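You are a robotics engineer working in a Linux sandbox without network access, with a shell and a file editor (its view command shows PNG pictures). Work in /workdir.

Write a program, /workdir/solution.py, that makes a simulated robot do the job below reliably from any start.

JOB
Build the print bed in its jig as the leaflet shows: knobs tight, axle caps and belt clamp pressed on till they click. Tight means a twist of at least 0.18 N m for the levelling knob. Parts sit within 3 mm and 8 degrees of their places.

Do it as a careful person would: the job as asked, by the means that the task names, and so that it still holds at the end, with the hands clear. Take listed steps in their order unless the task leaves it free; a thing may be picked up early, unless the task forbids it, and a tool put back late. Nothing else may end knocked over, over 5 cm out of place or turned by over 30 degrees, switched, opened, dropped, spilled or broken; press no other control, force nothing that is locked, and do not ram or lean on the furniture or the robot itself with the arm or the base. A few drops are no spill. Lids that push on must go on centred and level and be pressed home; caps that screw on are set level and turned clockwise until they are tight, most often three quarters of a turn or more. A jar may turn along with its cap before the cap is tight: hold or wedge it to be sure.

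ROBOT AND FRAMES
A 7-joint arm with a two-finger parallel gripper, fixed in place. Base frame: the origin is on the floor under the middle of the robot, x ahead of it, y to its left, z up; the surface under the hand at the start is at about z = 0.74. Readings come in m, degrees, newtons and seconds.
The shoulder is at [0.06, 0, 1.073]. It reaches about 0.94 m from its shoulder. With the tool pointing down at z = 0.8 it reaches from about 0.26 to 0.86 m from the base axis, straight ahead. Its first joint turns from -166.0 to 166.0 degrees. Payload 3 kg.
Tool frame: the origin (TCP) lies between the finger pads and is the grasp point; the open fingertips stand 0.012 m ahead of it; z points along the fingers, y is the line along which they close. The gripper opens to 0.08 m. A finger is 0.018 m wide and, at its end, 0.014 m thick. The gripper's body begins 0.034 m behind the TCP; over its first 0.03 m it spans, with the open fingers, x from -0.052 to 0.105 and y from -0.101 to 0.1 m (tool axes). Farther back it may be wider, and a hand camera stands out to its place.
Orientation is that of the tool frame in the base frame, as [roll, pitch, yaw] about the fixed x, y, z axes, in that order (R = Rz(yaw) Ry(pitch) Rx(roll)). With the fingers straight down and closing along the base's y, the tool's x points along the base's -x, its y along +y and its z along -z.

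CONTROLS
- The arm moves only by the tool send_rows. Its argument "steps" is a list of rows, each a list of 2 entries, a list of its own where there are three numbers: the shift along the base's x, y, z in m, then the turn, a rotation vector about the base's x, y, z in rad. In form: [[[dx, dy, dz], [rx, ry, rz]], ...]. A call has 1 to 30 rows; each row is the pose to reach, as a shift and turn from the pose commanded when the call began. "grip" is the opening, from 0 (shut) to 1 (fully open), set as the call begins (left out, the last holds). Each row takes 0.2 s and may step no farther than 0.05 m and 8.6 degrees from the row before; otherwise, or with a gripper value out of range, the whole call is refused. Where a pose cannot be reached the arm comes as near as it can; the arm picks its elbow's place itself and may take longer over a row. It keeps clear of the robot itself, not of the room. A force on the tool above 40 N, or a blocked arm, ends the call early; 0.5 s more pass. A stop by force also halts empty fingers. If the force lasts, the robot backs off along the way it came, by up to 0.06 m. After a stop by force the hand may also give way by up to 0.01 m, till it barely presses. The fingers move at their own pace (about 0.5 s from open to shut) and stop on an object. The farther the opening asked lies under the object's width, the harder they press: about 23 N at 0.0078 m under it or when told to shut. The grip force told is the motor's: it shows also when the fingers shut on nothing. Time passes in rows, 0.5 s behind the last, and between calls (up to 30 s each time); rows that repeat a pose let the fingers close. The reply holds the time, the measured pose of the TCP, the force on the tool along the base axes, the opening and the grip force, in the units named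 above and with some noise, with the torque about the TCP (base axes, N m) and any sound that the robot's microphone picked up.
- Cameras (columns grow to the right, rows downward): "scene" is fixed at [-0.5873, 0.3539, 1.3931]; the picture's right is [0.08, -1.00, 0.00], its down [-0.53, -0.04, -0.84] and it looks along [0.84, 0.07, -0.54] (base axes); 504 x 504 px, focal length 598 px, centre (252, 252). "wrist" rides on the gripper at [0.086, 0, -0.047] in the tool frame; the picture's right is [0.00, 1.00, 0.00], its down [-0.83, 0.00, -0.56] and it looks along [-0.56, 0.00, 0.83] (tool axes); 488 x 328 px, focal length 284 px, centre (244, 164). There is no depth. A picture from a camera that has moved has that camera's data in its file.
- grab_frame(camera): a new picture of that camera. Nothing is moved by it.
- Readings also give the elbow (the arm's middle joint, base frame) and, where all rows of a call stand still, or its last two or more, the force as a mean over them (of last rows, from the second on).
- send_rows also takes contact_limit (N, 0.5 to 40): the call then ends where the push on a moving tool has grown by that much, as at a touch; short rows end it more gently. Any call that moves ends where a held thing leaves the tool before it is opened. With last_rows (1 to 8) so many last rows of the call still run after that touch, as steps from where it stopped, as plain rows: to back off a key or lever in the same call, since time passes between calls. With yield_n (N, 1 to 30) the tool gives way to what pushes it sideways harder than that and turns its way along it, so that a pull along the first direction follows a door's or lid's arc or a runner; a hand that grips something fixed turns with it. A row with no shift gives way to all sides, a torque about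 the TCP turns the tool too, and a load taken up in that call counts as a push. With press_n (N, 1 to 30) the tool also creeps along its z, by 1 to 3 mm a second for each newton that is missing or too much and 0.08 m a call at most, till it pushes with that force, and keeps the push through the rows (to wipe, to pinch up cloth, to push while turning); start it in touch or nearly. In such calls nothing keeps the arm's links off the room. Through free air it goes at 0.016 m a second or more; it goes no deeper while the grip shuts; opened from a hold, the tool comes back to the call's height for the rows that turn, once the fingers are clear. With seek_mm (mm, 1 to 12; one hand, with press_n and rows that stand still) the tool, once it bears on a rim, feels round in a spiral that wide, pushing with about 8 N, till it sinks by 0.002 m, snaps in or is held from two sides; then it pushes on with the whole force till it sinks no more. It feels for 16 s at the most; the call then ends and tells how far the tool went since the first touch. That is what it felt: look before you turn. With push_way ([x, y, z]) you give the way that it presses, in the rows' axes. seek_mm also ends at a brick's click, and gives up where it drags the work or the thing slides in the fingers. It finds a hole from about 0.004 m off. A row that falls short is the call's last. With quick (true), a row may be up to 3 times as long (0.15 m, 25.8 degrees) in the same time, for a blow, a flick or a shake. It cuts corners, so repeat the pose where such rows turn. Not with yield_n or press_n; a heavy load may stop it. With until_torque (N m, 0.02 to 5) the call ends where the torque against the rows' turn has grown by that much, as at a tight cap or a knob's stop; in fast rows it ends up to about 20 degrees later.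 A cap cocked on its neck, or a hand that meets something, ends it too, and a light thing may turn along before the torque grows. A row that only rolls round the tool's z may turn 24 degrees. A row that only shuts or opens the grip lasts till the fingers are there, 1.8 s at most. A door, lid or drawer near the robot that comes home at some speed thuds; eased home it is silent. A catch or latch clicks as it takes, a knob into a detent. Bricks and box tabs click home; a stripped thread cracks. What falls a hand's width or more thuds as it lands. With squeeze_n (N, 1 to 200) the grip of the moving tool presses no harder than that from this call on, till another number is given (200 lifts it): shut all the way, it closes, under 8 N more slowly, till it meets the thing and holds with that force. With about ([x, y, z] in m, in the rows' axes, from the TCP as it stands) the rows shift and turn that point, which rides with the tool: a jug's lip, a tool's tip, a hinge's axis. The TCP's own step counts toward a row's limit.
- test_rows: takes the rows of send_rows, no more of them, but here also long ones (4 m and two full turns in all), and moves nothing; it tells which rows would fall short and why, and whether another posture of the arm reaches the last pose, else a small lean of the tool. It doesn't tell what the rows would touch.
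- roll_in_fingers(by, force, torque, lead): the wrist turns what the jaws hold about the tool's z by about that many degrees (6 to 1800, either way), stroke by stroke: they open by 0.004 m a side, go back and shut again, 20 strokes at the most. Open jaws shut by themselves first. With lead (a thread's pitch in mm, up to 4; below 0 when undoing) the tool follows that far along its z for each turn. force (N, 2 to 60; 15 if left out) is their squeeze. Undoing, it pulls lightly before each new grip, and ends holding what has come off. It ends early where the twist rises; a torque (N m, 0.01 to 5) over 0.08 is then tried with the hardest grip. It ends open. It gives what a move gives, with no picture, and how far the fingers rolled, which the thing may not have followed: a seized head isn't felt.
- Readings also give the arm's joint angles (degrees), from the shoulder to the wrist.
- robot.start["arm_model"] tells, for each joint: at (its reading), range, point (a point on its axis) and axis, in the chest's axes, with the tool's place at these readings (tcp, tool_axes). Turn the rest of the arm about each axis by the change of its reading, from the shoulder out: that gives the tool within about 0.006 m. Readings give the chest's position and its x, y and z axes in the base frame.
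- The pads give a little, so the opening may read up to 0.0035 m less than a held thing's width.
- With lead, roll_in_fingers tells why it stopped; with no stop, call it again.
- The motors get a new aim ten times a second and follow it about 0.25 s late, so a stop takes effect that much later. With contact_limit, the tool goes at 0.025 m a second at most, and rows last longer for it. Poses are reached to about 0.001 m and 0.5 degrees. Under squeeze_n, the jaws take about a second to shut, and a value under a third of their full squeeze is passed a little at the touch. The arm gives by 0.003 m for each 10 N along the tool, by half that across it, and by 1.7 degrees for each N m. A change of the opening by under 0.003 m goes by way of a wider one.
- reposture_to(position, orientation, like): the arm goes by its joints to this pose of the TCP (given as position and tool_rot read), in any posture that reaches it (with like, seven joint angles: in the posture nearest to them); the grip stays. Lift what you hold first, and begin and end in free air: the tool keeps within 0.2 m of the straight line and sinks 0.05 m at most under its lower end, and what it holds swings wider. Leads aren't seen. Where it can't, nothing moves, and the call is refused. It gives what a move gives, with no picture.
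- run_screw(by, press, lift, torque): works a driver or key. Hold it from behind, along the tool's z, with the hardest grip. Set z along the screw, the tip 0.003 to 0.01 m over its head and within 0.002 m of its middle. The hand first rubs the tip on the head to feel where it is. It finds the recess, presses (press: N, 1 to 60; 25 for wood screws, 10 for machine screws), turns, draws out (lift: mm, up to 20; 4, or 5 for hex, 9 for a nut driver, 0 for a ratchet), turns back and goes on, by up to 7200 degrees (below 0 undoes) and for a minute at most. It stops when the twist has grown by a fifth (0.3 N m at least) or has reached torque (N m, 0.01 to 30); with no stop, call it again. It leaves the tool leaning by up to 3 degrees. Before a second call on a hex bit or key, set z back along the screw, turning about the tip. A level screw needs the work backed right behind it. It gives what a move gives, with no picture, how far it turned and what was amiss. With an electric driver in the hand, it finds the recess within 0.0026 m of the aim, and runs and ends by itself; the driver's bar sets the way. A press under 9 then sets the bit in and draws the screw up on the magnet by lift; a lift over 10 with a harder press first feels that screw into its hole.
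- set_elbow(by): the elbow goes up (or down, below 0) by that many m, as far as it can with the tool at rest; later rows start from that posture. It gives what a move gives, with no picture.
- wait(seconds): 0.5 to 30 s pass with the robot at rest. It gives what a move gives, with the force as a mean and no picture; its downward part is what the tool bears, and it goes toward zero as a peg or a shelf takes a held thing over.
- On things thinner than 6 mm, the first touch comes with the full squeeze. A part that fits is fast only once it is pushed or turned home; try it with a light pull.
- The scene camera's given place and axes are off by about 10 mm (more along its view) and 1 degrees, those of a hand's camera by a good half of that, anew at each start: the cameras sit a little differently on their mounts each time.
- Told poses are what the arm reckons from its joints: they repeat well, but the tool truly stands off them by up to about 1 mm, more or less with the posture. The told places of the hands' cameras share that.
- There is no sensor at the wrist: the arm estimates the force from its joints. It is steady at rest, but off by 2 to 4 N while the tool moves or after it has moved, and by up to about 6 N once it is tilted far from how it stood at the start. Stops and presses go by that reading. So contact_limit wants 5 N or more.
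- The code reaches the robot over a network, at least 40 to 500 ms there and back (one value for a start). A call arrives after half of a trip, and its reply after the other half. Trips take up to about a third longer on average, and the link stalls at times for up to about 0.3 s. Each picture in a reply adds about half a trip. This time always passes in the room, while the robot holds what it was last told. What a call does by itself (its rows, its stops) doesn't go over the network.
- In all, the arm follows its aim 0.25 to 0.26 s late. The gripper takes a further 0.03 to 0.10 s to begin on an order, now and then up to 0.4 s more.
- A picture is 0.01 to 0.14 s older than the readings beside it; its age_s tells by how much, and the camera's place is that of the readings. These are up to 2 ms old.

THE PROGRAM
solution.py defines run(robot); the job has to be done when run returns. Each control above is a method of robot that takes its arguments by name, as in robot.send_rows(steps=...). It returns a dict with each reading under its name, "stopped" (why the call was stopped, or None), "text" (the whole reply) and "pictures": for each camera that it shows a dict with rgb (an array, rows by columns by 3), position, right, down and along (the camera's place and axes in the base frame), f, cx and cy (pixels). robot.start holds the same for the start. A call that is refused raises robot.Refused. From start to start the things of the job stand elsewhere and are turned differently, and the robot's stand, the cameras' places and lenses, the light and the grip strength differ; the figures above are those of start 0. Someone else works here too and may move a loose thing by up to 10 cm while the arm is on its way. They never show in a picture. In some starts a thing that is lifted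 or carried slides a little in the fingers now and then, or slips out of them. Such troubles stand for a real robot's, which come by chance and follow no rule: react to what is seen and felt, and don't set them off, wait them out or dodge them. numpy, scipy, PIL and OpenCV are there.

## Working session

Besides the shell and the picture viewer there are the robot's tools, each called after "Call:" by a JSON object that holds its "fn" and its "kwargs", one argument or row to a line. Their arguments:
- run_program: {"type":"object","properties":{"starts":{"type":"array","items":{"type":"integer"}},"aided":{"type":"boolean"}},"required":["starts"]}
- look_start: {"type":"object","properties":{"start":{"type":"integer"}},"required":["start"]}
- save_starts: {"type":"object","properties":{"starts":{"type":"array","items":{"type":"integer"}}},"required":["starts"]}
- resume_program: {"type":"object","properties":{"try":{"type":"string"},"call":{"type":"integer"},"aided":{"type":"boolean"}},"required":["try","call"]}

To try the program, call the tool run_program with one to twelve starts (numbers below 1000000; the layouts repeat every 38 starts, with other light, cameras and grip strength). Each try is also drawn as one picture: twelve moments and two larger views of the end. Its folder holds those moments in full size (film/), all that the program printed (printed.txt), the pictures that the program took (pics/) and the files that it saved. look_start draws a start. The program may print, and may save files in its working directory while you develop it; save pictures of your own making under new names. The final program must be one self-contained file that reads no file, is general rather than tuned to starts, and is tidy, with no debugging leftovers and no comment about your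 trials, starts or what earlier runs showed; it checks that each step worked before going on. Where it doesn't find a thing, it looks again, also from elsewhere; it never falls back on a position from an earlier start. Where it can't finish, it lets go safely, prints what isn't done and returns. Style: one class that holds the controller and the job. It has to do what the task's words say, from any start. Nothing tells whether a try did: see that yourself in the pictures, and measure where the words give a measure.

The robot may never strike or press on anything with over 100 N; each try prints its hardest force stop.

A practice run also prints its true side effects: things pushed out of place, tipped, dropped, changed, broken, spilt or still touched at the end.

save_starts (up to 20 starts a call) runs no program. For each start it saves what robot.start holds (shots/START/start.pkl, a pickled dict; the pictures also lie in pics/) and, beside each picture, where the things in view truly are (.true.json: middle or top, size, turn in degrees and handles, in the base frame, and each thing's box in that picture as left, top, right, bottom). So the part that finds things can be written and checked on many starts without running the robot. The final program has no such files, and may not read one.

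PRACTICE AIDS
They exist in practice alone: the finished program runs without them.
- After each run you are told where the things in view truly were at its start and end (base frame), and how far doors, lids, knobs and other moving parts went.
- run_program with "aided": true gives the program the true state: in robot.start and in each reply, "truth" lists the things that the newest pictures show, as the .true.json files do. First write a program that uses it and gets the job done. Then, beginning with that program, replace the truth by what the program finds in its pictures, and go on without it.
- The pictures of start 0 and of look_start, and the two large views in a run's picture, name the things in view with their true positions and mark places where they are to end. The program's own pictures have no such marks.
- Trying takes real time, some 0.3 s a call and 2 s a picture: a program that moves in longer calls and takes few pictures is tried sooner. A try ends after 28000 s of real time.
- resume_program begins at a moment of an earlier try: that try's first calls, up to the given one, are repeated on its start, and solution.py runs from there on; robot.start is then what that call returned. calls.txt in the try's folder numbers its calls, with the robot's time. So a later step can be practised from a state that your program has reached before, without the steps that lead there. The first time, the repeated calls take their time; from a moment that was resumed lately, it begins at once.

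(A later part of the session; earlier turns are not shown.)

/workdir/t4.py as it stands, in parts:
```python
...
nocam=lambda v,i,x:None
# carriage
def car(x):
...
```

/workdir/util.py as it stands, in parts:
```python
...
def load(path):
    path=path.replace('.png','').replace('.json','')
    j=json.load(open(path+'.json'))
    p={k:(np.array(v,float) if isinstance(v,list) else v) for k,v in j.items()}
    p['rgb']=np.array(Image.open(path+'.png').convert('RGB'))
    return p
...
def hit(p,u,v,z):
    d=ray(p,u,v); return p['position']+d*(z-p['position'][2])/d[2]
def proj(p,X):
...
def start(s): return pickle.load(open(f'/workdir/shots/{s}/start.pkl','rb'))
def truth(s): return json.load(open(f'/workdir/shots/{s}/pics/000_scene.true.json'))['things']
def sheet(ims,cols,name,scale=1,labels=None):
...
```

```bash
cd /workdir; cat > vis.py <<'EOF'
"""Builds the print bed in its jig, in the order of the leaflet."""
from types import SimpleNamespace

import cv2
import numpy as np
from scipy.ndimage import gaussian_filter1d, map_coordinates
from scipy.optimize import least_squares
from scipy.spatial.transform import Rotation

PI = np.pi
DEG = PI / 180
UP = np.array([0.0, 0.0, 1.0])
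BENCH_Z = 0.74
BASE_AXIS = np.array([0.06, 0.0])


# ---------------------------------------------------------------- geometry

def wrap(angle, period=2 * PI):
    return (angle + period / 2) % period - period / 2


def turn_z(yaw):
    c, s = np.cos(yaw), np.sin(yaw)
    return np.array([[c, -s, 0], [s, c, 0], [0, 0, 1.0]])


def turn(vector):
    return Rotation.from_rotvec(vector).as_matrix()


def hand_axes(heading, pitch=0.0):
    """Tool axes with the fingers down and the camera looking toward the heading."""
    return turn_z(heading) @ turn([0, pitch, 0]) @ np.diag([-1.0, 1.0, -1.0])


def azimuth(p):
    return np.arctan2(p[1] - BASE_AXIS[1], p[0] - BASE_AXIS[0])


def radius(p):
    return np.hypot(p[0] - BASE_AXIS[0], p[1] - BASE_AXIS[1])


def box(x0, x1, y0, y1, z0, z1):
    """Corners of a box that is given in mm."""
    return np.array([[x, y, z] for z in (z0, z1) for x in (x0, x1) for y in (y0, y1)]) / 1000


def drum(rings, x=0, y=0):
    """Rim points of a convex body of revolution that is given as (radius, height) rings in mm."""
    a = np.arange(36) * PI / 18
    return np.vstack([np.c_[x + r * np.cos(a), y + r * np.sin(a), np.full(36, z)]
                      for r, z in rings]) / 1000


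def placed(solids, p, axes):
    return [s @ axes.T + p for s in solids]


# ---------------------------------------------------------------- the kit
# Shapes are unions of convex solids that stand on z = 0. A hue is (log R/G, log B/G) less that of
# the bench. The jig's y axis points to the edge of the bed where the cable leaves.

CORNERS = [(-1, 1), (1, 1), (1, -1), (-1, -1)]
JIG_BARS = [box(95, 106.8, -40, 40, 14.3, 14.4) @ turn_z(k * PI / 2).T for k in range(4)]
SHAPES = {
    "guide": [box(-11, 11, -21.5, 21.5, 0, 4), box(-11, -6, 2.5, 21.5, 0, 16),
              box(6, 11, 2.5, 21.5, 0, 16)],
    "short spacer": [drum([(7.6, 0), (8, 0.4), (8, 13.6), (7.6, 14)])],
    "long spacer": [drum([(7.6, 0), (8, 0.4), (8, 17.6), (7.6, 18)])],
    "carriage": [box(-48, 48, -40, 40, 0, 3.5)]
    + [box(40, 99, -9, 9, 0, 3.5) @ turn_z(PI / 4 + k * PI / 2).T for k in range(4)]
    + [drum([(10, 0), (10, 3.5)], 70 * x, 70 * y) for x, y in CORNERS],
    "knob": [drum([(21.2, 0), (21.2, 10)])],
    "clamp": [box(-9, 9, -18, 18, 9, 21), box(-4, 4, -10, 10, 0, 9)],
    "roller": [drum([(9.7, 0), (12, 2.5), (12, 8.5), (9.7, 11)])],
    "cap": [drum([(7.5, 0), (7.5, 12), (6.5, 13)])],
}
HUES = {
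    "guide": (-0.71, -0.09), "short spacer": (0.0, -0.67), "long spacer": (0.44, -0.37),
    "carriage": (-0.10, 0.30), "knob": (0.85, 0.19), "clamp": (0.33, 1.04),
    "cap": (-0.45, 0.74), "jig": (-0.96, 0.29),
}
SYMMETRY = {"guide": 2 * PI, "carriage": PI, "clamp": PI}


# ---------------------------------------------------------------- pictures

def make_view(picture, bench=None):
    axes = np.column_stack([picture["right"], picture["down"], picture["along"]])
    axes = Rotation.from_matrix(axes).as_matrix()
    view = SimpleNamespace(rgb=np.asarray(picture["rgb"], np.float32), f=picture["f"], axes=axes,
                           pos=np.array(picture["position"], float),
                           centre=np.array([picture["cx"], picture["cy"]]) - 0.5)
    soft = cv2.GaussianBlur(view.rgb, (0, 0), 0.8) + 6
    hue = np.log(soft[..., [0, 2]] / soft[..., [1]])
    if bench is None:
        wood = (abs(hue[..., 0] - 0.25) < 0.2) & (abs(hue[..., 1] + 0.48) < 0.2) & (soft[..., 1] > 60)
        bench = np.median(hue[wood], axis=0) if wood.sum() > 500 else np.array([0.21, -0.42])
    view.bench = bench
    view.hue = hue - bench
    view.grey = soft.mean(axis=2) - 6
    view.seen = np.ones(view.grey.shape, bool)
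    small = cv2.resize(view.grey, None, fx=0.25, fy=0.25, interpolation=cv2.INTER_AREA)
    small = cv2.morphologyEx(small, cv2.MORPH_CLOSE, np.ones((21, 21), np.uint8))
    view.light = view.grey / (cv2.resize(cv2.blur(small, (5, 5)), view.grey.shape[::-1]) + 1)
    view.wood = (np.linalg.norm(view.hue, axis=2) < 0.16) & (view.light > 0.5)
    return view


def project(view, points):
    q = (points - view.pos) @ view.axes
    return view.centre + view.f * q[..., :2] / np.maximum(q[..., 2:], 1e-3)


def on_level(view, pixel, z):
    way = view.axes @ np.r_[(np.asarray(pixel) - view.centre) / view.f, 1]
    return view.pos + way * (z - view.pos[2]) / min(way[2], -1e-3)


def sample(view, image, points, outside=0.0):
    """Values of an image at the pixels that show a 2-D array of points."""
    uv = project(view, points).astype(np.float32)
    return cv2.remap(image.astype(np.float32), uv[..., 0], uv[..., 1], cv2.INTER_LINEAR,
                     borderMode=cv2.BORDER_CONSTANT, borderValue=outside)


def grid(half, step):
    g = np.arange(-round(half / step), round(half / step) + 1) * step
    x, y = np.meshgrid(g, g)
    return np.stack([x, y, 0 * x], axis=-1)


def colour_mask(view, kind):
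    """Pixels that have the colour of a kind of part."""
    size = np.linalg.norm(view.hue, axis=2)
    if kind == "roller":
        return (view.light < 0.45) & (size < 0.42) & view.seen
    hue = np.array(HUES[kind])
    share = view.hue @ hue / (hue @ hue)
    aside = np.linalg.norm(view.hue - share[..., None] * hue, axis=2)
    if kind == "carriage":
        return (share > 0.5) & (share < 1.7) & (aside < 0.12) & (view.grey > 45) & view.seen
    return (share > 0.45) & (aside < 0.3 * size) & view.seen


def likeness(view, kind):
    """An image, linear in the colours, that rises on a part and is blind to shadows on the bench."""
    if kind == "roller":
        return -0.5 * view.grey
    wood = np.exp([view.bench[0], 0, view.bench[1]])
    part = wood * np.exp([HUES[kind][0], 0, HUES[kind][1]])
    weights = part - wood * (part @ wood) / (wood @ wood)
    weights /= np.linalg.norm(weights)
    return cv2.GaussianBlur(view.rgb @ weights.astype(np.float32), (0, 0), 0.6)


def silhouette(view, solids):
    mask = np.zeros(view.grey.shape, np.uint8)
    for solid in solids:
        hull = cv2.convexHull(np.clip(project(view, solid), -4000, 4000).astype(np.float32))
        cv2.fillConvexPoly(mask, np.round(hull * 16).astype(np.int32), 1, shift=4)
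    return mask > 0


def grown(mask, pixels):
    disc = cv2.getStructuringElement(cv2.MORPH_ELLIPSE, (2 * pixels + 1,) * 2)
    return cv2.dilate(mask.astype(np.uint8), disc) > 0


def outline(view, solids, step=2.0):
    """Points on the outline of solids, as blends of their corners, and its normals in the picture."""
    hulls = []
    for solid in solids:
        uv = project(view, solid)
        order = cv2.convexHull(uv.astype(np.float32), returnPoints=False)[:, 0]
        sides = np.roll(uv[order], -1, axis=0) - uv[order]
        lengths = np.linalg.norm(sides, axis=1) + 1e-9
        hulls.append((order, uv[order], sides, lengths, sides[:, ::-1] * [1, -1] / lengths[:, None]))
    rows, first = [], 0
    for k, (order, corners, sides, lengths, normals) in enumerate(hulls):
        ends = np.r_[0, np.cumsum(lengths)]
        along = np.arange(step / 2, min(ends[-1], 4000), step)
        j = np.searchsorted(ends, along, side="right") - 1
        t = (along - ends[j]) / lengths[j]
        beyond = corners[j] + sides[j] * t[:, None] + 1.5 * normals[j]
        keep = (np.minimum(t, 1 - t) * lengths[j] > 1.5) | (len(order) > 11)
        for m, other in enumerate(hulls):
            if m != k:
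                keep &= ((beyond[:, None] - other[1]) * other[4]).sum(axis=2).max(axis=1) > 0.5
        rows.append(np.c_[first + order[j], first + np.roll(order, -1)[j], t, normals[j]][keep])
        first += len(solids[k])
    rows = np.vstack(rows)
    return SimpleNamespace(a=rows[:, 0].astype(int), b=rows[:, 1].astype(int), t=rows[:, 2:3],
                           normals=rows[:, 3:])


def outline_pixels(view, solids, line):
    corners = np.vstack(solids)
    return project(view, corners[line.a] * (1 - line.t) + corners[line.b] * line.t)


def edge_offsets(view, image, pixels, normals, reach):
    """How far along each normal the steepest fall of the image lies; nan where there is none.

    Without an image it is the sharpest change from the inner to the outer colour."""
    steps = np.arange(-reach - 2, reach + 2.01, 0.25)
    at = (pixels[:, None] + normals[:, None] * steps[:, None]).transpose(2, 0, 1)[::-1]
    if image is None:
        colours = np.stack([map_coordinates(view.rgb[..., c], at, order=1, mode="nearest")
                            for c in range(3)], axis=-1)
        change = colours[:, 4:10].mean(axis=1) - colours[:, -10:-4].mean(axis=1)
        change /= np.linalg.norm(change, axis=1, keepdims=True) + 1e-6
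        profile = (colours * change[:, None]).sum(axis=2)
    else:
        profile = map_coordinates(image, at, order=1, mode="nearest")
    fall = -4 * gaussian_filter1d(profile, 2.5, axis=1, order=1)[:, 8:-8]
    j = fall.argmax(axis=1)
    found = (j > 0) & (j < fall.shape[1] - 1)
    j = np.clip(j, 1, fall.shape[1] - 2)
    before, peak, after = (fall[np.arange(len(j)), j + k] for k in (-1, 0, 1))
    offsets = steps[8:-8][j] + 0.125 * (before - after) / np.minimum(before - 2 * peak + after, -1e-6)
    return np.where(found & (peak > (4 if image is None else 1.5)), offsets, np.nan)


def in_sight(view, pixels):
    u, v = np.round(pixels).astype(int).T
    rows, columns = view.seen.shape
    inside = (u > 2) & (u < columns - 3) & (v > 2) & (v < rows - 3)
    return inside & view.seen[np.clip(v, 0, rows - 1), np.clip(u, 0, columns - 1)]


def fit_outline(views, kind, model, start, reaches, spread=None, fine=True):
    """Fits the parameters of model(x) -> solids to the edges in the views.

    Returns them, the share of the visible outline that lies on an edge, and the visible share."""
    images = [likeness(view, kind) for view in views]
    x = start = np.array(start, float)
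    stages = [(reach, images) for reach in reaches] + [(1.75, [None] * len(views))] * (2 * fine)
    for reach, sources in stages:
        solids, matches, visible, total = model(x), [], 0, 0
        for view, image in zip(views, sources):
            line = outline(view, solids)
            pixels = outline_pixels(view, solids, line)
            offsets = edge_offsets(view, image, pixels, line.normals, reach)
            sight = in_sight(view, pixels)
            use = sight & np.isfinite(offsets)
            visible, total = visible + sight.sum(), total + len(sight)
            matches.append((view, line, use, pixels + line.normals * offsets[:, None]))
        if sum(use.sum() for _, _, use, _ in matches) < 10:
            return x, 0.0, 0.0

        def misses(y):
            moved = model(y)
            return np.concatenate([((outline_pixels(view, moved, line) - edges) * line.normals)
                                   .sum(axis=1)[use] for view, line, use, edges in matches])

        def residuals(y):
            return misses(y) if spread is None else np.r_[misses(y), (y - start) / spread]

        x = least_squares(residuals, x, loss="cauchy", f_scale=max(0.5, reach / 5), x_scale="jac",
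                          max_nfev=12).x
    return x, (abs(misses(x)) < 1.2).sum() / visible, visible / total


def best_match(view, image, centre, half, step, template, size, yaws):
    """Slides a template of weights over an image that is laid out on the level of centre.

    Returns the best score with its place and yaw."""
    points = grid(half + size, step) + centre
    flat = cv2.GaussianBlur(sample(view, image, points), (0, 0), 0.7)
    cells, best = grid(size, step), (-np.inf, centre, 0.0)
    for yaw in yaws:
        local = cells @ turn_z(yaw)
        plus, minus = template(local[..., 0], local[..., 1])
        weights = (plus / plus.sum() - minus / minus.sum()).astype(np.float32)
        _, score, _, (u, v) = cv2.minMaxLoc(cv2.matchTemplate(flat, weights, cv2.TM_CCORR))
        if score > best[0]:
            best = score, points[v + len(cells) // 2, u + len(cells) // 2], yaw
    return best


def jig_template(x, y):
    far, near = np.maximum(abs(x), abs(y)), np.minimum(abs(x), abs(y))
    return (abs(far - 0.101) < 0.007) & (near < 0.04), (far < 0.08) | ((far < 0.12) & (near > 0.055))


def carriage_template(x, y):
    def inside(margin):
        x1, y1 = abs(x), abs(y)
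        return (((x1 < 0.048 + margin) & (y1 < 0.04 + margin))
                | ((abs(x1 - y1) < 1.414 * (0.009 + margin)) & (np.hypot(x, y) < 0.108 + margin)))
    return inside(0), inside(0.014) & ~inside(0.002)


def leaflet_template(x, y):
    white = (abs(x) < LEAFLET_HALF_WIDTH) & (y > 0) & (y < 0.016)
    return white, (abs(x) < LEAFLET_HALF_WIDTH + 0.025) & (abs(y) < 0.016) & ~white


LEAFLET_HALF_WIDTH = 0.21


def spot_jig(view):
    """Rough place and yaw (but for quarter turns) of the jig, or None."""
    score, p, yaw = best_match(view, colour_mask(view, "jig"), np.array([0.1, 0, BENCH_Z + 0.013]),
                               0.8, 0.004, jig_template, 0.16, np.arange(0, 90, 3) * DEG)
    return (p, yaw) if score > 0.3 else None


def part_at(kind, p, yaw=0.0):
    return SimpleNamespace(kind=kind, p=np.array(p, float), yaw=yaw)


def solids_of(part):
    return placed(SHAPES[part.kind], part.p, turn_z(part.yaw))


def refine(view, part, reaches=(6, 3)):
    """Fits a part that stands upright on its level to its outline; notes how well it fits."""
    def model(x):
        return placed(SHAPES[part.kind], np.r_[x[:2], part.p[2]], turn_z(x[2]))

    x, fit, shown = fit_outline([view], part.kind, model, [*part.p[:2], part.yaw], reaches,
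                                spread=np.array([1, 1, 10 if part.kind in SYMMETRY else 1e-3]))
    result = part_at(part.kind, [x[0], x[1], part.p[2]], x[2])
    result.fit, result.shown = fit, shown
    return result


def overlap(view, blob, part):
    shape = silhouette(view, solids_of(part)) & view.seen
    if part.kind == "guide":
        hole = drum([(3.5, 4)], 0, -10.5)
        shape &= ~silhouette(view, placed([hole], part.p, turn_z(part.yaw)))
    return (shape & blob).sum() / max((shape | blob).sum(), 1)


def blobs(view, kind):
    mask = colour_mask(view, kind).astype(np.uint8)
    count, labels, stats, _ = cv2.connectedComponentsWithStats(mask)
    for k in range(1, count):
        if stats[k, cv2.CC_STAT_AREA] < 25:
            continue
        blob = (labels == k).astype(np.uint8)
        if kind != "guide":
            rims, _ = cv2.findContours(blob, cv2.RETR_EXTERNAL, cv2.CHAIN_APPROX_SIMPLE)
            cv2.fillConvexPoly(blob, cv2.convexHull(np.vstack(rims)), 1)
        yield blob > 0


def middle(mask):
    return np.argwhere(mask).mean(axis=0)[::-1]


def spot_parts(view, kind, level):
    """Parts of a kind that lie on the bench in a view, roughly placed."""
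    if kind == "carriage":
        centre = on_level(view, view.centre, level + 0.003)
        score, p, yaw = best_match(view, colour_mask(view, kind), centre, 0.3, 0.003,
                                   carriage_template, 0.126, np.arange(0, 90, 4) * DEG)
        if score < 0.45:
            return []
        fits = [refine(view, part_at(kind, [*p[:2], level], yaw + k * PI / 2), (8, 5, 3))
                for k in (0, 1)]
        best = max(fits, key=lambda part: part.fit)
        best.overlap = score
        return [best]
    parts = []
    height = np.vstack(SHAPES[kind])[:, 2].max()
    for blob in blobs(view, kind):
        p = on_level(view, middle(blob), level + height / 2) - UP * height / 2
        expected = silhouette(view, solids_of(part_at(kind, p))).sum()
        around = grown(blob, 7) & ~grown(blob, 3) & view.seen
        if not 0.45 * expected < blob.sum() < 1.9 * expected or view.wood[around].sum() < 0.35 * around.sum():
            continue
        guesses = []
        for yaw in np.arange(0, SYMMETRY.get(kind, 1e-3), 10 * DEG):
            shape = silhouette(view, solids_of(part_at(kind, p, yaw)))
            if shape.any():
                shift = on_level(view, middle(blob), level) - on_level(view, middle(shape), level)
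                guess = part_at(kind, p + shift, yaw)
                guess.overlap = overlap(view, blob, guess)
                guess.blob = blob
                guesses.append(guess)
        if guesses:
            parts.append(max(guesses, key=lambda part: part.overlap))
    return parts
EOF
cat > t8.py <<'EOF'
from util import *
from vis import *
import sys,time
np.set_printoptions(suppress=True,precision=2,linewidth=200)
MOUNT=np.array([[0,-.82714,-.56199],[1,0,0],[0,-.56199,.82714]])
def setcam(v,c):
    v.axes=v.tool@MOUNT@turn(c[3:6]); v.pos=v.tcp+v.tool@(np.array([.086,0,-.047])+c[:3])
def prep(name):
    L=pickle.load(open(f'runs/{name}/log.pkl','rb')); tr=None
    if name[2]=='5': jig=(.352,.41,np.pi/4)
    else: jig=L['jig'];L=L['log']
    views=[];bench=None
    for l in L:
        v=make_view(l['pic'],bench); bench=v.bench; v.tool=v.axes@MOUNT.T; v.tcp=np.array(l['pos']); v.tag=l['tag']; views.append(v)
        v.seen[245:,:175]=False; v.seen[245:,313:]=False
    B=[v for v in views if v.tag=='bed']
    def model(x):
        for v in B: setcam(v,x[4:])
        return placed(JIG_BARS,x[:3],turn_z(x[3]))
    x,fit,sh=fit_outline(B,'jig',model,[jig[0],jig[1],.74,jig[2]-PI/2]+[0]*6,[25,16,10,6,3,2],fine=False)
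    print(name,x*1000,fit,sh)
    for v in views: setcam(v,x[4:])
    return views,x
if __name__=='__main__':
  for name in ['005_start0','006_start1','006_start26','006_start29']:
    views,x=prep(name); s=int(name.split('start')[1]); T=truth(s)
    for i,v in enumerate(views):
        if v.tag in('bed',): continue
        if v.tag=='leaf':
            t=time.time(); sc,p,yaw=best_match(v,colour_mask(v,'carriage'),x[:3]+turn_z(x[3])@[0,.25,0],.15,.003,leaflet_template,.24,x[3]+np.arange(-20,21,1)*DEG)
            print('leaf',sc,(p-x[:3])@turn_z(x[3])*1000,(yaw-x[3])/DEG,time.time()-t)
        out=[]
        for k in SHAPES:
            for p in spot_parts(v,k,x[2]):
                r=refine(v,p); e=min(T,key=lambda t:np.linalg.norm(r.p[:2]-t['centre'][:2])); d=(r.p[:2]-e['centre'][:2])*1000
                out.append(f"{k[:5]} o{p.overlap:.2f} f{r.fit:.2f} "+(f"({d[0]:.1f},{d[1]:.1f})" if np.linalg.norm(d)<10 else f'@{r.p[0]:.3f},{r.p[1]:.3f}')+(f" y{wrap(r.yaw/DEG-e['yaw'],SYMMETRY[k]/DEG):.1f}" if k in('guide','carriage') else ''))
        if s in (0,29): print(i,' | '.join(out))
EOF
time python3 t8.py
```

```text
005_start0 [ 351.87  408.76  739.93 -781.51   -2.06    3.09    6.8    -2.52   -1.76    8.65] 0.9986338797814208 0.9478357380688124
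13 carri o0.90 f0.56 (1.2,1.2) y-0.1
14 carri o0.89 f0.80 (-0.9,0.6) y-0.1 | rolle o0.64 f0.76 @0.009,0.640 | cap o0.56 f0.29 @0.086,0.581
15 short o0.61 f0.96 (0.5,0.6) | carri o0.89 f0.53 (-1.6,1.1) y-0.1 | rolle o0.37 f0.30 @0.184,0.501 | rolle o0.50 f0.61 @0.012,0.639 | cap o0.71 f0.48 @0.153,0.463
16 short o0.90 f0.94 (0.1,0.6) | carri o0.89 f0.93 (-0.5,-0.2) y-0.1
17 carri o0.91 f0.97 (-0.1,-0.5) y-0.1
18 short o0.90 f0.93 (0.3,0.9) | carri o0.91 f0.83 (0.5,-0.3) y-0.0
19 short o0.97 f0.94 (0.4,0.5) | carri o0.90 f0.60 (1.3,-1.1) y0.2
20 guide o0.90 f0.87 (0.1,0.1) y1.1
21 guide o0.91 f0.85 (0.1,-0.1) y1.7
22 guide o0.88 f0.91 (-0.0,0.3) y0.8
23 guide o0.50 f0.78 (-0.6,0.3) y1.8 | rolle o0.66 f0.29 @0.014,0.642
24 guide o0.87 f0.88 (-0.3,0.7) y0.1
25 short o0.91 f0.92 (-0.1,0.3) | long  o0.85 f0.89 (0.6,0.6)
26 short o0.97 f0.96 (-0.2,0.2) | long  o0.97 f0.82 (0.4,0.6)
27 short o0.97 f0.99 (-0.5,0.6) | long  o0.98 f0.99 (0.2,0.6)
28 knob o0.96 f0.48 (-0.3,0.0) | rolle o0.21 f0.00 @0.380,0.281 | rolle o0.96 f1.00 (-0.7,-0.3) | cap o0.91 f0.97 (0.5,-0.4)
29 knob o0.88 f0.50 (0.0,0.1) | knob o0.67 f0.64 (1.0,0.1) | rolle o0.48 f0.38 @0.381,0.316 | rolle o0.17 f0.00 @0.391,0.292 | rolle o0.95 f0.98 (-0.7,0.1) | cap o0.91 f0.91 (0.3,-0.1)
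30 knob o0.98 f0.49 (-0.3,-0.2) | knob o0.79 f0.47 (-0.5,0.7) | rolle o0.94 f1.00 (-0.9,-0.2) | rolle o0.20 f0.00 @0.396,0.295 | cap o0.86 f0.97 (0.1,0.0)
31 clamp o0.93 f0.79 @0.668,0.283 | rolle o0.67 f0.39 (6.2,-1.2)
32 clamp o0.91 f0.41 @0.668,0.283 | rolle o0.82 f1.00 (-0.8,-0.6) | cap o0.93 f1.00 (0.3,0.8) | cap o0.68 f0.70 @0.787,0.228
33 clamp o0.94 f0.75 @0.669,0.283 | rolle o0.53 f0.35 @0.664,0.203 | rolle o0.70 f0.67 (-0.3,-2.7) | cap o0.93 f0.78 (-0.3,1.5)
34 clamp o0.92 f0.70 @0.668,0.283 | rolle o0.59 f0.15 @0.663,0.197 | rolle o0.96 f0.95 (-0.7,-0.5) | cap o0.90 f1.00 @0.785,0.228
35 clamp o0.88 f0.66 @0.669,0.282 | rolle o0.92 f0.99 (-0.8,-0.4) | cap o0.88 f1.00 (0.1,0.7)
006_start1 [  638.45   190.69   740.47 -1574.59    -2.43    -0.       1.9      9.71    -8.47    -0.75] 0.999450247388675 1.0
leaf 0.850415050983429 [-98.84 207.62   0.  ] 1.0000000000000013 0.0919344425201416
006_start26 [ 495.92  485.96  735.81 -924.63   -2.46   47.26  -15.63   19.   -151.88  -83.36] 0.09250585480093677 0.9936009307737056
leaf 0.8383195996284485 [ 49.75 231.27   0.  ] 12.000000000000004 0.10072970390319824
006_start29 [  488.26    90.54   740.79 -1567.28    -6.24    -5.08     4.38    -5.18    -3.54    -8.76] 1.0 1.0
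leaf 0.8527498245239258 [-54.02 244.19   0.  ] -2.0000000000000027 0.09483456611633301
5 short o0.91 f0.96 (-0.4,-0.2) | knob o0.88 f0.98 (1.1,1.1) | knob o0.82 f1.00 (1.0,1.0) | clamp o0.91 f1.00 @0.490,-0.103 | rolle o0.87 f1.00 (-0.4,0.3) | rolle o0.93 f0.83 (0.5,1.1) | rolle o0.21 f0.00 @0.711,0.004 | cap o0.74 f1.00 @0.602,-0.045 | cap o0.72 f1.00 (1.6,1.3)
6 guide o0.75 f0.83 (-0.9,2.9) y-170.1 | carri o0.52 f0.47 @0.778,0.301 y89.0
7 short o0.93 f0.86 (-0.7,1.6) | carri o0.75 f0.99 (-0.1,0.6) y0.7 | rolle o0.93 f1.00 (-0.7,2.1) | rolle o0.13 f0.00 @0.306,0.656 | rolle o0.10 f0.00 @0.539,0.660
8 long  o0.87 f0.93 (1.0,0.8) | carri o0.52 f0.84 (0.6,2.0) y0.0 | knob o0.89 f1.00 @0.322,-0.199 | knob o0.85 f1.00 (1.0,1.7) | clamp o0.90 f0.90 @0.490,-0.102 | rolle o0.92 f0.97 (0.7,1.0) | cap o0.61 f0.68 (0.8,1.6) | cap o0.79 f1.00 (0.8,1.9) | cap o0.77 f0.90 (0.1,0.3)
9 long  o0.69 f0.92 (-0.1,-0.4) | knob o0.96 f0.96 @0.321,-0.199 | knob o0.89 f0.96 (-0.6,1.1) | clamp o0.89 f0.62 @0.490,-0.101 | rolle o0.90 f1.00 (-0.3,-0.0) | rolle o0.35 f0.64 @0.484,-0.116 | rolle o0.60 f0.00 @0.239,-0.517 | rolle o0.88 f1.00 (0.5,1.2) | cap o0.74 f0.91 (-0.2,0.6) | cap o0.82 f1.00 @0.601,-0.045
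10 carri o0.48 f0.34 @0.780,-0.034 y15.7 | knob o0.97 f0.83 (-0.1,0.9) | knob o0.86 f0.91 (-0.5,0.3) | knob o0.86 f0.96 (0.9,1.4) | rolle o0.63 f0.59 @0.572,0.009 | rolle o0.91 f1.00 (-1.1,0.1) | rolle o0.89 f1.00 (1.0,0.3) | cap o0.79 f1.00 @0.601,-0.046 | cap o0.78 f1.00 (0.2,1.2)
real	0m14.785s
user	0m13.746s
sys	0m1.074s
```

```bash
cd /workdir; cat > t9.py <<'EOF'
from t8 import *
views,x=prep('005_start0')
# carriage top face
V=views[13:20]
def car(y):
    a,b,w,r,t=y[3:8]*1000
    B=[box(-a,a,-b,b,t-.01,t)]+[box(40,99,-w,w,t-.01,t)@turn_z(PI/4+k*PI/2).T for k in range(4)]+[drum([(r,t)],70*i,70*j) for i,j in CORNERS]
    return placed(B,np.r_[y[:2],x[2]],turn_z(y[2]))
y,f,s=fit_outline(V,'carriage',car,[.174,.558,-149*DEG,.048,.04,.009,.01,.004],[6,3]);print(y*1000,f)
V=views[31:36]
def cl(y):
    w,l,a,b=y[3:7]*1000
    return placed([box(-w,w,-l,l,a,b)],np.r_[y[:2],x[2]],turn_z(y[2]))
y,f,s=fit_outline(V,'clamp',cl,[.668,.283,.05,.009,.018,.009,.021],[6,3]);print(y*1000,f)
V=views[28:31]
def ro(y):
    r0,r1,a,b,h=y[2:7]*1000
    return placed([drum([(r0,0),(r1,a),(r1,b),(r0,h)])],np.r_[y[:2],x[2]],np.eye(3))
y,f,s=fit_outline(V,'roller',ro,[.42,.264,.0097,.012,.0025,.0085,.011],[4,3],spread=np.array([1,1,.001,.001,.001,.001,.0005]));print(y*1000,f)
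ims=[]
for i,c in((29,[.399,.174,.75]),(30,[.399,.174,.75]),(29,[.42,.264,.751])):
    P=grid(.026,.0001)+c; ims.append(np.dstack([sample(views[i],views[i].rgb[...,k],P) for k in range(3)]).astype(np.uint8))
sheet(ims,3,'a')
# leaflet
p=start(0)['pictures']['scene']
A=hit(p,45,286,.74);B=hit(p,222,215,.74);print(np.linalg.norm(A-B))
e=(B-A)/np.linalg.norm(B-A); d=ray(p,176.3,84.3); t=((B-p['position'])@e)/(d@e); T=p['position']+d*t-B; print(T,np.linalg.norm(T),np.degrees(np.arctan2(np.hypot(*T[:2]),T[2])))
for name in ['006_start1','006_start29']:
    views,x=prep(name); v=views[5]
    sc,p,yaw=best_match(v,colour_mask(v,'carriage'),x[:3]+turn_z(x[3])@[0,.25,0],.15,.003,leaflet_template,.24,x[3]+np.arange(-20,21,1)*DEG)
    def lf(y): return placed([box(-y[3]*1000,y[3]*1000,0,.01,0,300)@turn([-y[4],0,0]).T],np.r_[y[:2],x[2]],turn_z(y[2]))
    y,f,s=fit_outline([v],'carriage',lf,[p[0],p[1],yaw,.21,.5],[12,8,4,2],fine=False);print(p,y*1000,np.degrees(y[4]),f)
EOF
python3 t9.py
```

```text
005_start0 [ 351.87  408.76  739.93 -781.51   -2.06    3.09    6.8    -2.52   -1.76    8.65] 0.9986338797814208 0.9478357380688124
[  173.86   557.74 -2602.36    47.44    39.57     8.85     9.69     3.49] 0.9340047707394646
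[668.44 282.94  51.82   8.79  17.75   9.03  20.6 ] 0.9971910112359551
[419.38 264.14   9.39  11.89   2.02   8.43  10.92] 0.9915254237288136
0.4212562218006986
[0.11 0.11 0.26] 0.3022338690874435 29.660762453509914
006_start1 [  638.45   190.69   740.47 -1574.59    -2.43    -0.       1.9      9.71    -8.47    -0.75] 0.999450247388675 1.0
[0.85 0.29 0.74] [  848.8    290.51 -1567.57   212.86   521.95] 29.905563684693867 1.0
006_start29 [  488.26    90.54   740.79 -1567.28    -6.24    -5.08     4.38    -5.18    -3.54    -8.76] 1.0 1.0
[0.73 0.15 0.74] [  732.25   140.15 -1592.58   212.35   521.92] 29.903902951265962 1.0
```

View /workdir/v/a.png

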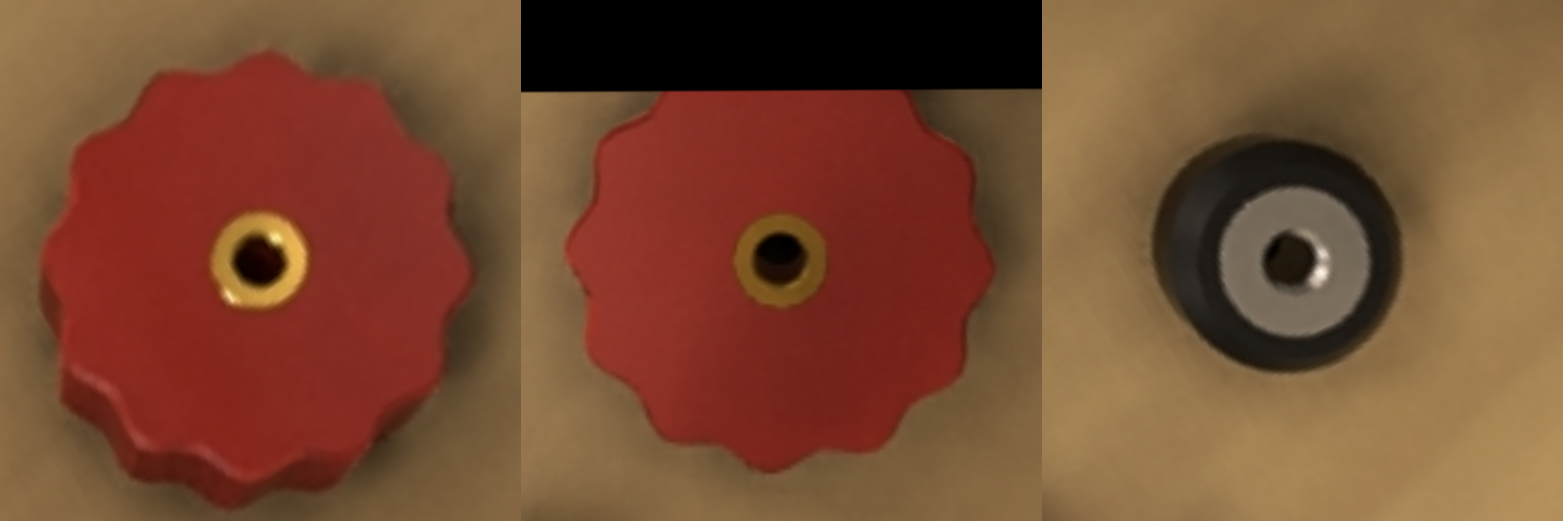

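```bash
cd /workdir; python3 - <<'EOF'
s=open('vis.py').read()
s=s.replace('''def drum(rings, x=0, y=0):
    """Rim points of a convex body of revolution that is given as (radius, height) rings in mm."""
    a = np.arange(36) * PI / 18
    return np.vstack([np.c_[x + r * np.cos(a), y + r * np.sin(a), np.full(36, z)]
''','''def drum(rings, x=0, y=0, sides=36):
    """Rim points of a convex body of revolution that is given as (radius, height) rings in mm."""
    a = np.arange(sides) * 2 * PI / sides
    return np.vstack([np.c_[x + r * np.cos(a), y + r * np.sin(a), np.full(sides, z)]
''')
a=s.index('    "carriage": [box(-48'); b=s.index('    "cap": [drum')
s=s[:a]+'''    "carriage": [box(-47.5, 47.5, -39.6, 39.6, 3.4, 3.5)]
    + [box(40, 99, -8.85, 8.85, 3.4, 3.5) @ turn_z(PI / 4 + k * PI / 2).T for k in range(4)]
    + [drum([(9.7, 3.5)], 70 * x, 70 * y) for x, y in CORNERS],
    "knob": [drum([(22, 0), (22, 10)], sides=6) @ turn_z(k * PI / 6).T for k in (0, 1)],
    "clamp": [box(-8.8, 8.8, -17.8, 17.8, 9, 20.7), box(-4, 4, -10, 10, 0, 9)],
    "roller": [drum([(9.4, 0), (11.9, 2.3), (11.9, 8.6), (9.4, 10.9)])],
'''+s[b:]
s=s.replace('"clamp": PI}','"clamp": PI, "knob": PI / 6}')
s=s.replace('LEAFLET_HALF_WIDTH = 0.21\n\n\n','')
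s=s.replace('BASE_AXIS = np.array([0.06, 0.0])\n','''BASE_AXIS = np.array([0.06, 0.0])
LEAFLET_HALF_WIDTH = 0.2125
LEAFLET_LENGTH = 0.305
LEAFLET_LEAN = 30 * DEG
''')
s=s.replace("SYMMETRY.get(kind, 1e-3), 10 * DEG)","SYMMETRY.get(kind, 1e-3), 7.5 * DEG)")
open('vis.py','w').write(s)
EOF
cat > ctl.py <<'EOF'


# ---------------------------------------------------------------- the job
MOUNT = np.array([[0, -0.82714, -0.56199], [1, 0, 0], [0, -0.56199, 0.82714]])
FINGERTIP = 0.012
TRAVEL = 0.105
GRASPS = {"guide": (0.022, 0.0075), "short spacer": (0.016, 0.003), "long spacer": (0.016, 0.004),
          "carriage": (0.020, 0.0055), "knob": (0.044, 0.0017), "clamp": (0.018, 0.011),
          "roller": (0.024, 0.0017), "cap": (0.015, 0.003)}


class Builder:
    def __init__(self, robot):
        self.robot = robot
        self.state = robot.start
        self.aim = self.pose()
        first = make_view(robot.start["pictures"]["wrist"])
        self.eye = self.aim[1].T @ (first.pos - self.aim[0]), MOUNT
        self.bench = None
        self.level = BENCH_Z

    def pose(self):
        return (np.array(self.state["position"], float),
                Rotation.from_euler("xyz", self.state["tool_rot"], degrees=True).as_matrix())

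    def note(self, reply):
        self.state = reply
        p, axes = self.pose()
        off = Rotation.from_matrix(axes @ self.aim[1].T).magnitude()
        if reply["stopped"] or np.linalg.norm(p - self.aim[0]) > 0.0014 or off > 0.7 * DEG:
            self.aim = p, axes
        return reply

    def follow(self, poses, **options):
        for first in range(0, len(poses), 20):
            chunk = poses[first:first + 20]
            p0, axes0 = self.aim
            rows = [[(p - p0).tolist(), Rotation.from_matrix(axes @ axes0.T).as_rotvec().tolist()]
                    for p, axes in chunk]
            self.aim = chunk[-1]
            reply = self.note(self.robot.send_rows(steps=rows, **options))
            if reply["stopped"]:
                break
        return reply

    def move(self, p, axes=None, step=0.03, rest=0, **options):
        p0, axes0 = self.aim
        axes = axes0 if axes is None else axes
        w = Rotation.from_matrix(axes @ axes0.T).as_rotvec()
        n = int(max(np.linalg.norm(p - p0) / step, np.linalg.norm(w) / 0.13)) + 1
        poses = [(p0 + (p - p0) * k / n, turn(w * k / n) @ axes0) for k in range(1, n + 1)]
        return self.follow(poses + poses[-1:] * rest, **options)

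    def attitude(self):
        p, axes = self.aim
        heading = np.arctan2(-axes[0, 1], axes[1, 1]) + PI
        heading = np.arctan2(axes[0, 1], -axes[1, 1]) 
        heading = np.arctan2(-axes[0, 1], axes[1, 1])
        pitch = np.arcsin(np.clip(axes[2, 0], -1, 1))
        return heading, pitch

    def travel(self, p, heading, pitch=0.0, **options):
        p0 = self.aim[0]
        h0, pitch0 = self.attitude()
        h0 = azimuth(p0) + wrap(h0 - azimuth(p0) - 45 * DEG) + 45 * DEG
        h1 = azimuth(p) + wrap(heading - azimuth(p) - 45 * DEG) + 45 * DEG
        poses = []
        if p0[2] < self.level + TRAVEL - 0.002:
            top = np.r_[p0[:2], self.level + TRAVEL]
            n = int((top[2] - p0[2]) / 0.025) + 1
            poses += [(p0 + (top - p0) * k / n, self.aim[1]) for k in range(1, n + 1)]
            p0 = top
        over = np.r_[p[:2], max(p[2], self.level + TRAVEL)]
        n = int(max(np.linalg.norm(over - p0) / 0.035, np.hypot(h1 - h0, pitch - pitch0) / 0.135)) + 1
        for t in np.arange(1, n + 1) / n:
            q = p0 + (over - p0) * t
            least = min(0.33, radius(p0) + (radius(over) - radius(p0)) * t)
            q[:2] = BASE_AXIS + (q[:2] - BASE_AXIS) * max(1, least / radius(q))
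            poses.append((q, hand_axes(h0 + (h1 - h0) * t, pitch0 + (pitch - pitch0) * t)))
        if over[2] > p[2]:
            n = int((over[2] - p[2]) / 0.02) + 1
            poses += [(over + (p - over) * k / n, poses[-1][1]) for k in range(1, n + 1)]
        return self.follow(poses + poses[-1:] * 2, **options)

    def aim_camera(self, view):
        view.pos = view.tcp + view.tool @ self.eye[0]
        view.axes = view.tool @ self.eye[1]

    def snap(self):
        view = make_view(self.robot.grab_frame(camera="wrist")["pictures"]["wrist"], self.bench)
        view.tcp, view.tool = self.pose()[0], view.axes @ MOUNT.T
        self.aim_camera(view)
        view.seen[245:, :175] = False
        view.seen[245:, 313:] = False
        return view

    def look_at(self, target, distance, heading, pitch):
        axes = hand_axes(heading, pitch)
        self.travel(target - axes @ (self.eye[1][:, 2] * distance + self.eye[0]), heading, pitch)
        return self.snap()

    def find_jig(self):
        p, yaw = spot_jig(make_view(self.robot.start["pictures"]["scene"]))
        heading = azimuth(p) + wrap(yaw - azimuth(p), PI / 2)
        view = self.look_at(p, 0.34, heading, 15 * DEG)
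        self.bench = view.bench
        p, yaw = spot_jig(view)
        heading = azimuth(p) + wrap(yaw - azimuth(p), PI / 2)
        side = turn_z(heading) @ [0, 1, 0]
        views = [view] + [self.look_at(p + side * s, d, heading + h * DEG, q * DEG) for s, d, h, q in
                          [(0, .25, -85, 5), (-.08, .27, 0, 0), (0, .24, 0, 22), (.08, .27, 0, 0), (0, .25, 85, 5)]]
        t0, axes0 = self.eye

        def model(x):
            self.eye = t0 + x[4:7], axes0 @ turn(x[7:])
            for v in views:
                self.aim_camera(v)
            return placed(JIG_BARS, x[:3], turn_z(x[3]))

        x, fit, _ = fit_outline(views, "jig", model, [p[0], p[1], BENCH_Z, heading - PI / 2] + [0] * 6,
                                (22, 14, 9, 5, 3, 2), fine=False)
        model(x)
        log("jig", x * 1000, fit)  # DEV
        self.jig = part_at("jig", x[:3], x[3])
        self.level = x[2]

    def on_jig(self, x, y, z):
        return self.jig.p + turn_z(self.jig.yaw) @ np.array([x, y, z]) / 1000

    def grip(self, width, **options):
        return self.follow([self.aim] * (1 if width else 3), grip=width / 0.08, **options)

    def pick(self, kind, p, yaw=0.0, heading=None):
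        width, tip = GRASPS[kind]
        heading = azimuth(p) if heading is None else heading
        part = part_at(kind, [p[0], p[1], self.level], yaw)
        self.travel(part.p + UP * (0.17 if kind == "carriage" else 0.085), heading, grip=1.0)
        view = self.snap()
        part = refine(view, min(spot_parts(view, kind, self.level), key=lambda q: np.linalg.norm(q.p - part.p)))
        log("seen", kind, part.p, part.yaw / DEG, part.fit)  # DEV
        if kind == "knob":
            heading += wrap(part.yaw + PI / 12 - heading, PI / 6)
        elif kind in SYMMETRY:
            heading += wrap(part.yaw + PI / 2 - heading, PI)
        at = part.p + UP * (tip + FINGERTIP) + turn_z(part.yaw) @ [0, 0.012 * (kind == "guide"), 0]
        self.move(at + UP * 0.025, hand_axes(heading), grip=(width + 0.012) / 0.08)
        self.move(at, step=0.005, contact_limit=10, rest=1)
        p, axes = self.pose()
        self.grip(0)
        self.held = axes.T @ (part.p - p), axes.T @ turn_z(part.yaw)
        self.held[0][1] = 0
        log("held", self.held[0] * 1000, self.state["gripper_width"])  # DEV
        self.snap()
        self.move(self.aim[0] + UP * 0.03, step=0.01)
        self.snap()

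    def put(self, kind, x, y, entry, seat, heading, limit=8):
        axes = hand_axes(heading)
        at = self.on_jig(x, y, 0) - axes @ self.held[0]
        self.travel(at + UP * (entry + 4) / 1000, heading)
        self.snap()
        log("before", kind, (self.pose()[0] - at) * 1000)  # DEV
        self.move(at + UP * (seat - 3) / 1000, step=0.003, contact_limit=limit)
        log("after", kind, (self.pose()[0] - at) * 1000, self.state["ft_force"], self.state["stopped"])  # DEV
        return at

    def release(self, kind):
        self.grip(GRASPS[kind][0] + 0.007)
        self.move(self.aim[0] + UP * 0.05, step=0.015)
EOF
cat > dev.py <<'EOF'


import pickle as _pk, time as _time, traceback as _tb
np.set_printoptions(suppress=True, precision=2, linewidth=200)
_F = open("log.txt", "w")
def log(*a):
    print(*[round(float(x), 3) if isinstance(x, (float, np.floating)) else x for x in a], file=_F, flush=True)
class _Proxy:
    def __init__(s, r): s.r = r; s.start = r.start; s.Refused = r.Refused; s.n = 0; s.last = r.start; s.pics = []; s.full = open("full.txt", "w")
    def __getattr__(s, name):
        f = getattr(s.r, name)
        def call(**k):
            r = f(**k); s.n += 1
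            kk = {a: (b if a != "steps" else (len(b), np.round(np.array(b[-1][0]) * 1000, 1).tolist())) for a, b in k.items()}
            print(f"--- {s.n} {name} {kk}\n{r['text']}", file=s.full, flush=True)
            if "position" in r:
                s.last = r
                extra = [l for l in r["text"].split("\n") if l.split(":")[0] not in ("time_s", "position", "tool_rot", "ft_force", "ft_torque", "gripper_width", "grasp_force", "joint angles", "elbow", "chest position", "chest axes", "joints allow a turn about the tool's z of")]
                log(f"  #{s.n} {name[:6]} {kk} -> {r['position']} F{r['ft_force']} w{r['gripper_width']}", *extra)
            if name == "grab_frame":
                log(f"  #{s.n} picture {len(s.pics)}")
                s.pics.append(dict(n=s.n, pic=list(r["pictures"].values())[0], state={a: s.last[a] for a in ("position", "tool_rot", "gripper_width")}))
            return r
        return call
def run(robot):
    p = _Proxy(robot); t = _time.time(); b = None
    try:
        b = Builder(p)
        main(b)
    except Exception:
        log(_tb.format_exc()); print(_tb.format_exc()[-400:])
    finally:
        _pk.dump(dict(pics=p.pics, b={k: v for k, v in vars(b).items() if k in ("eye", "bench", "level", "jig", "leaflet")}), open("pics.pkl", "wb"))
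        log("real", _time.time() - t)
EOF
cat > exp.py <<'EOF'
def main(b):
    b.find_jig(); H=b.jig.yaw+PI/2
    b.pick("guide",[.008,.651],heading=(-173+90+180)*DEG)
    # turn it round on the bench
    p=b.aim[0].copy(); b.travel(p, 10*DEG); b.move(p-UP*.031,step=.003,contact_limit=8); b.release("guide")
    b.pick("guide",[.02,.64],heading=190*DEG)
    b.put("guide",-70,80.5,47.5,9.5,H); b.release("guide"); b.snap()
    b.pick("short spacer",[.101,.449]); b.put("short spacer",-70,70,47.5,13.5,H); b.release("short spacer"); b.snap()
    for p,(x,y) in zip([[.091,.389],[.204,.281],[.25,.221]],CORNERS[1:]):
        b.pick("long spacer",p); b.put("long spacer",70*x,70*y,47.5,9.5,H); b.release("long spacer"); b.snap()
    b.pick("carriage",[.174,.558],heading=121*DEG); b.put("carriage",0,0,47.5,27.5,H); b.release("carriage"); b.snap()
    b.pick("knob",[.413,.062]); b.put("knob",70,-70,47.5,31,H)
EOF
cat vis.py ctl.py dev.py exp.py > solution.py
```

```text
(no output)
```

Call:
{"fn": "run_program", "kwargs": {
  "starts": [0],
  "aided": true
}}

```text
start 0: the program ran to its end; ended at 189 s after 121 calls; force stops 0; side effects: pb knob0 is still touched; picture: runs/007_start0/film.png
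truly, at the start (base frame, m): cable guide middle [0.008, 0.651, 0.748], turned -173.0 degrees; long spacer middle [0.25, 0.221, 0.749], turned 15.0 degrees; long spacer middle [0.091, 0.389, 0.749], turned 160.0 degrees; long spacer middle [0.204, 0.281, 0.749], turned 150.0 degrees; short spacer middle [0.101, 0.449, 0.747], turned 71.0 degrees; bed carriage middle [0.174, 0.558, 0.755], turned -149.0 degrees; rail roller middle [0.727, 0.355, 0.745], turned -81.0 degrees; rail roller middle [0.571, 0.315, 0.745], turned 126.0 degrees; rail roller middle [0.175, 0.308, 0.745], turned -128.0 degrees; rail roller middle [0.42, 0.264, 0.745], turned 39.0 degrees; levelling knob middle [0.413, 0.062, 0.745], turned -144.0 degrees; axle cap middle [0.707, 0.224, 0.747], turned 107.0 degrees; levelling knob middle [0.399, 0.174, 0.745], turned 123.0 degrees; axle cap middle [0.574, 0.139, 0.747], turned -55.0 degrees; levelling knob middle [0.486, 0.189, 0.745], turned 58.0 degrees; axle cap middle [0.365, 0.22, 0.747], turned -57.0 degrees
truly, at the end (base frame, m): cable guide middle [0.362, 0.519, 0.772], turned -46.0 degrees; long spacer middle [0.253, 0.409, 0.759], turned 11.0 degrees; long spacer middle [0.352, 0.31, 0.759], turned 132.0 degrees; short spacer middle [0.305, 0.473, 0.758], turned -49.0 degrees; bed carriage middle [0.35, 0.406, 0.795], turned 135.0 degrees; rail roller middle [0.175, 0.308, 0.745], turned -128.0 degrees; rail roller middle [0.42, 0.264, 0.745], turned 39.0 degrees; levelling knob middle [0.352, 0.31, 0.782], turned -121.0 degrees; levelling knob middle [0.399, 0.174, 0.745], turned 123.0 degrees; axle cap middle [0.574, 0.139, 0.747], turned -55.0 degrees; levelling knob middle [0.486, 0.189, 0.745], turned 58.0 degrees;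 axle cap middle [0.365, 0.22, 0.747], turned -57.0 degrees; levelling knob middle [0.598, 0.426, 0.745], turned -16.0 degrees; heated bed middle [0.352, 0.409, 0.767], turned -45.0 degrees; clamp holder middle [0.653, 0.179, 0.746], turned -45.0 degrees; leaflet middle [0.489, 0.719, 0.873], turned -45.0 degrees
```

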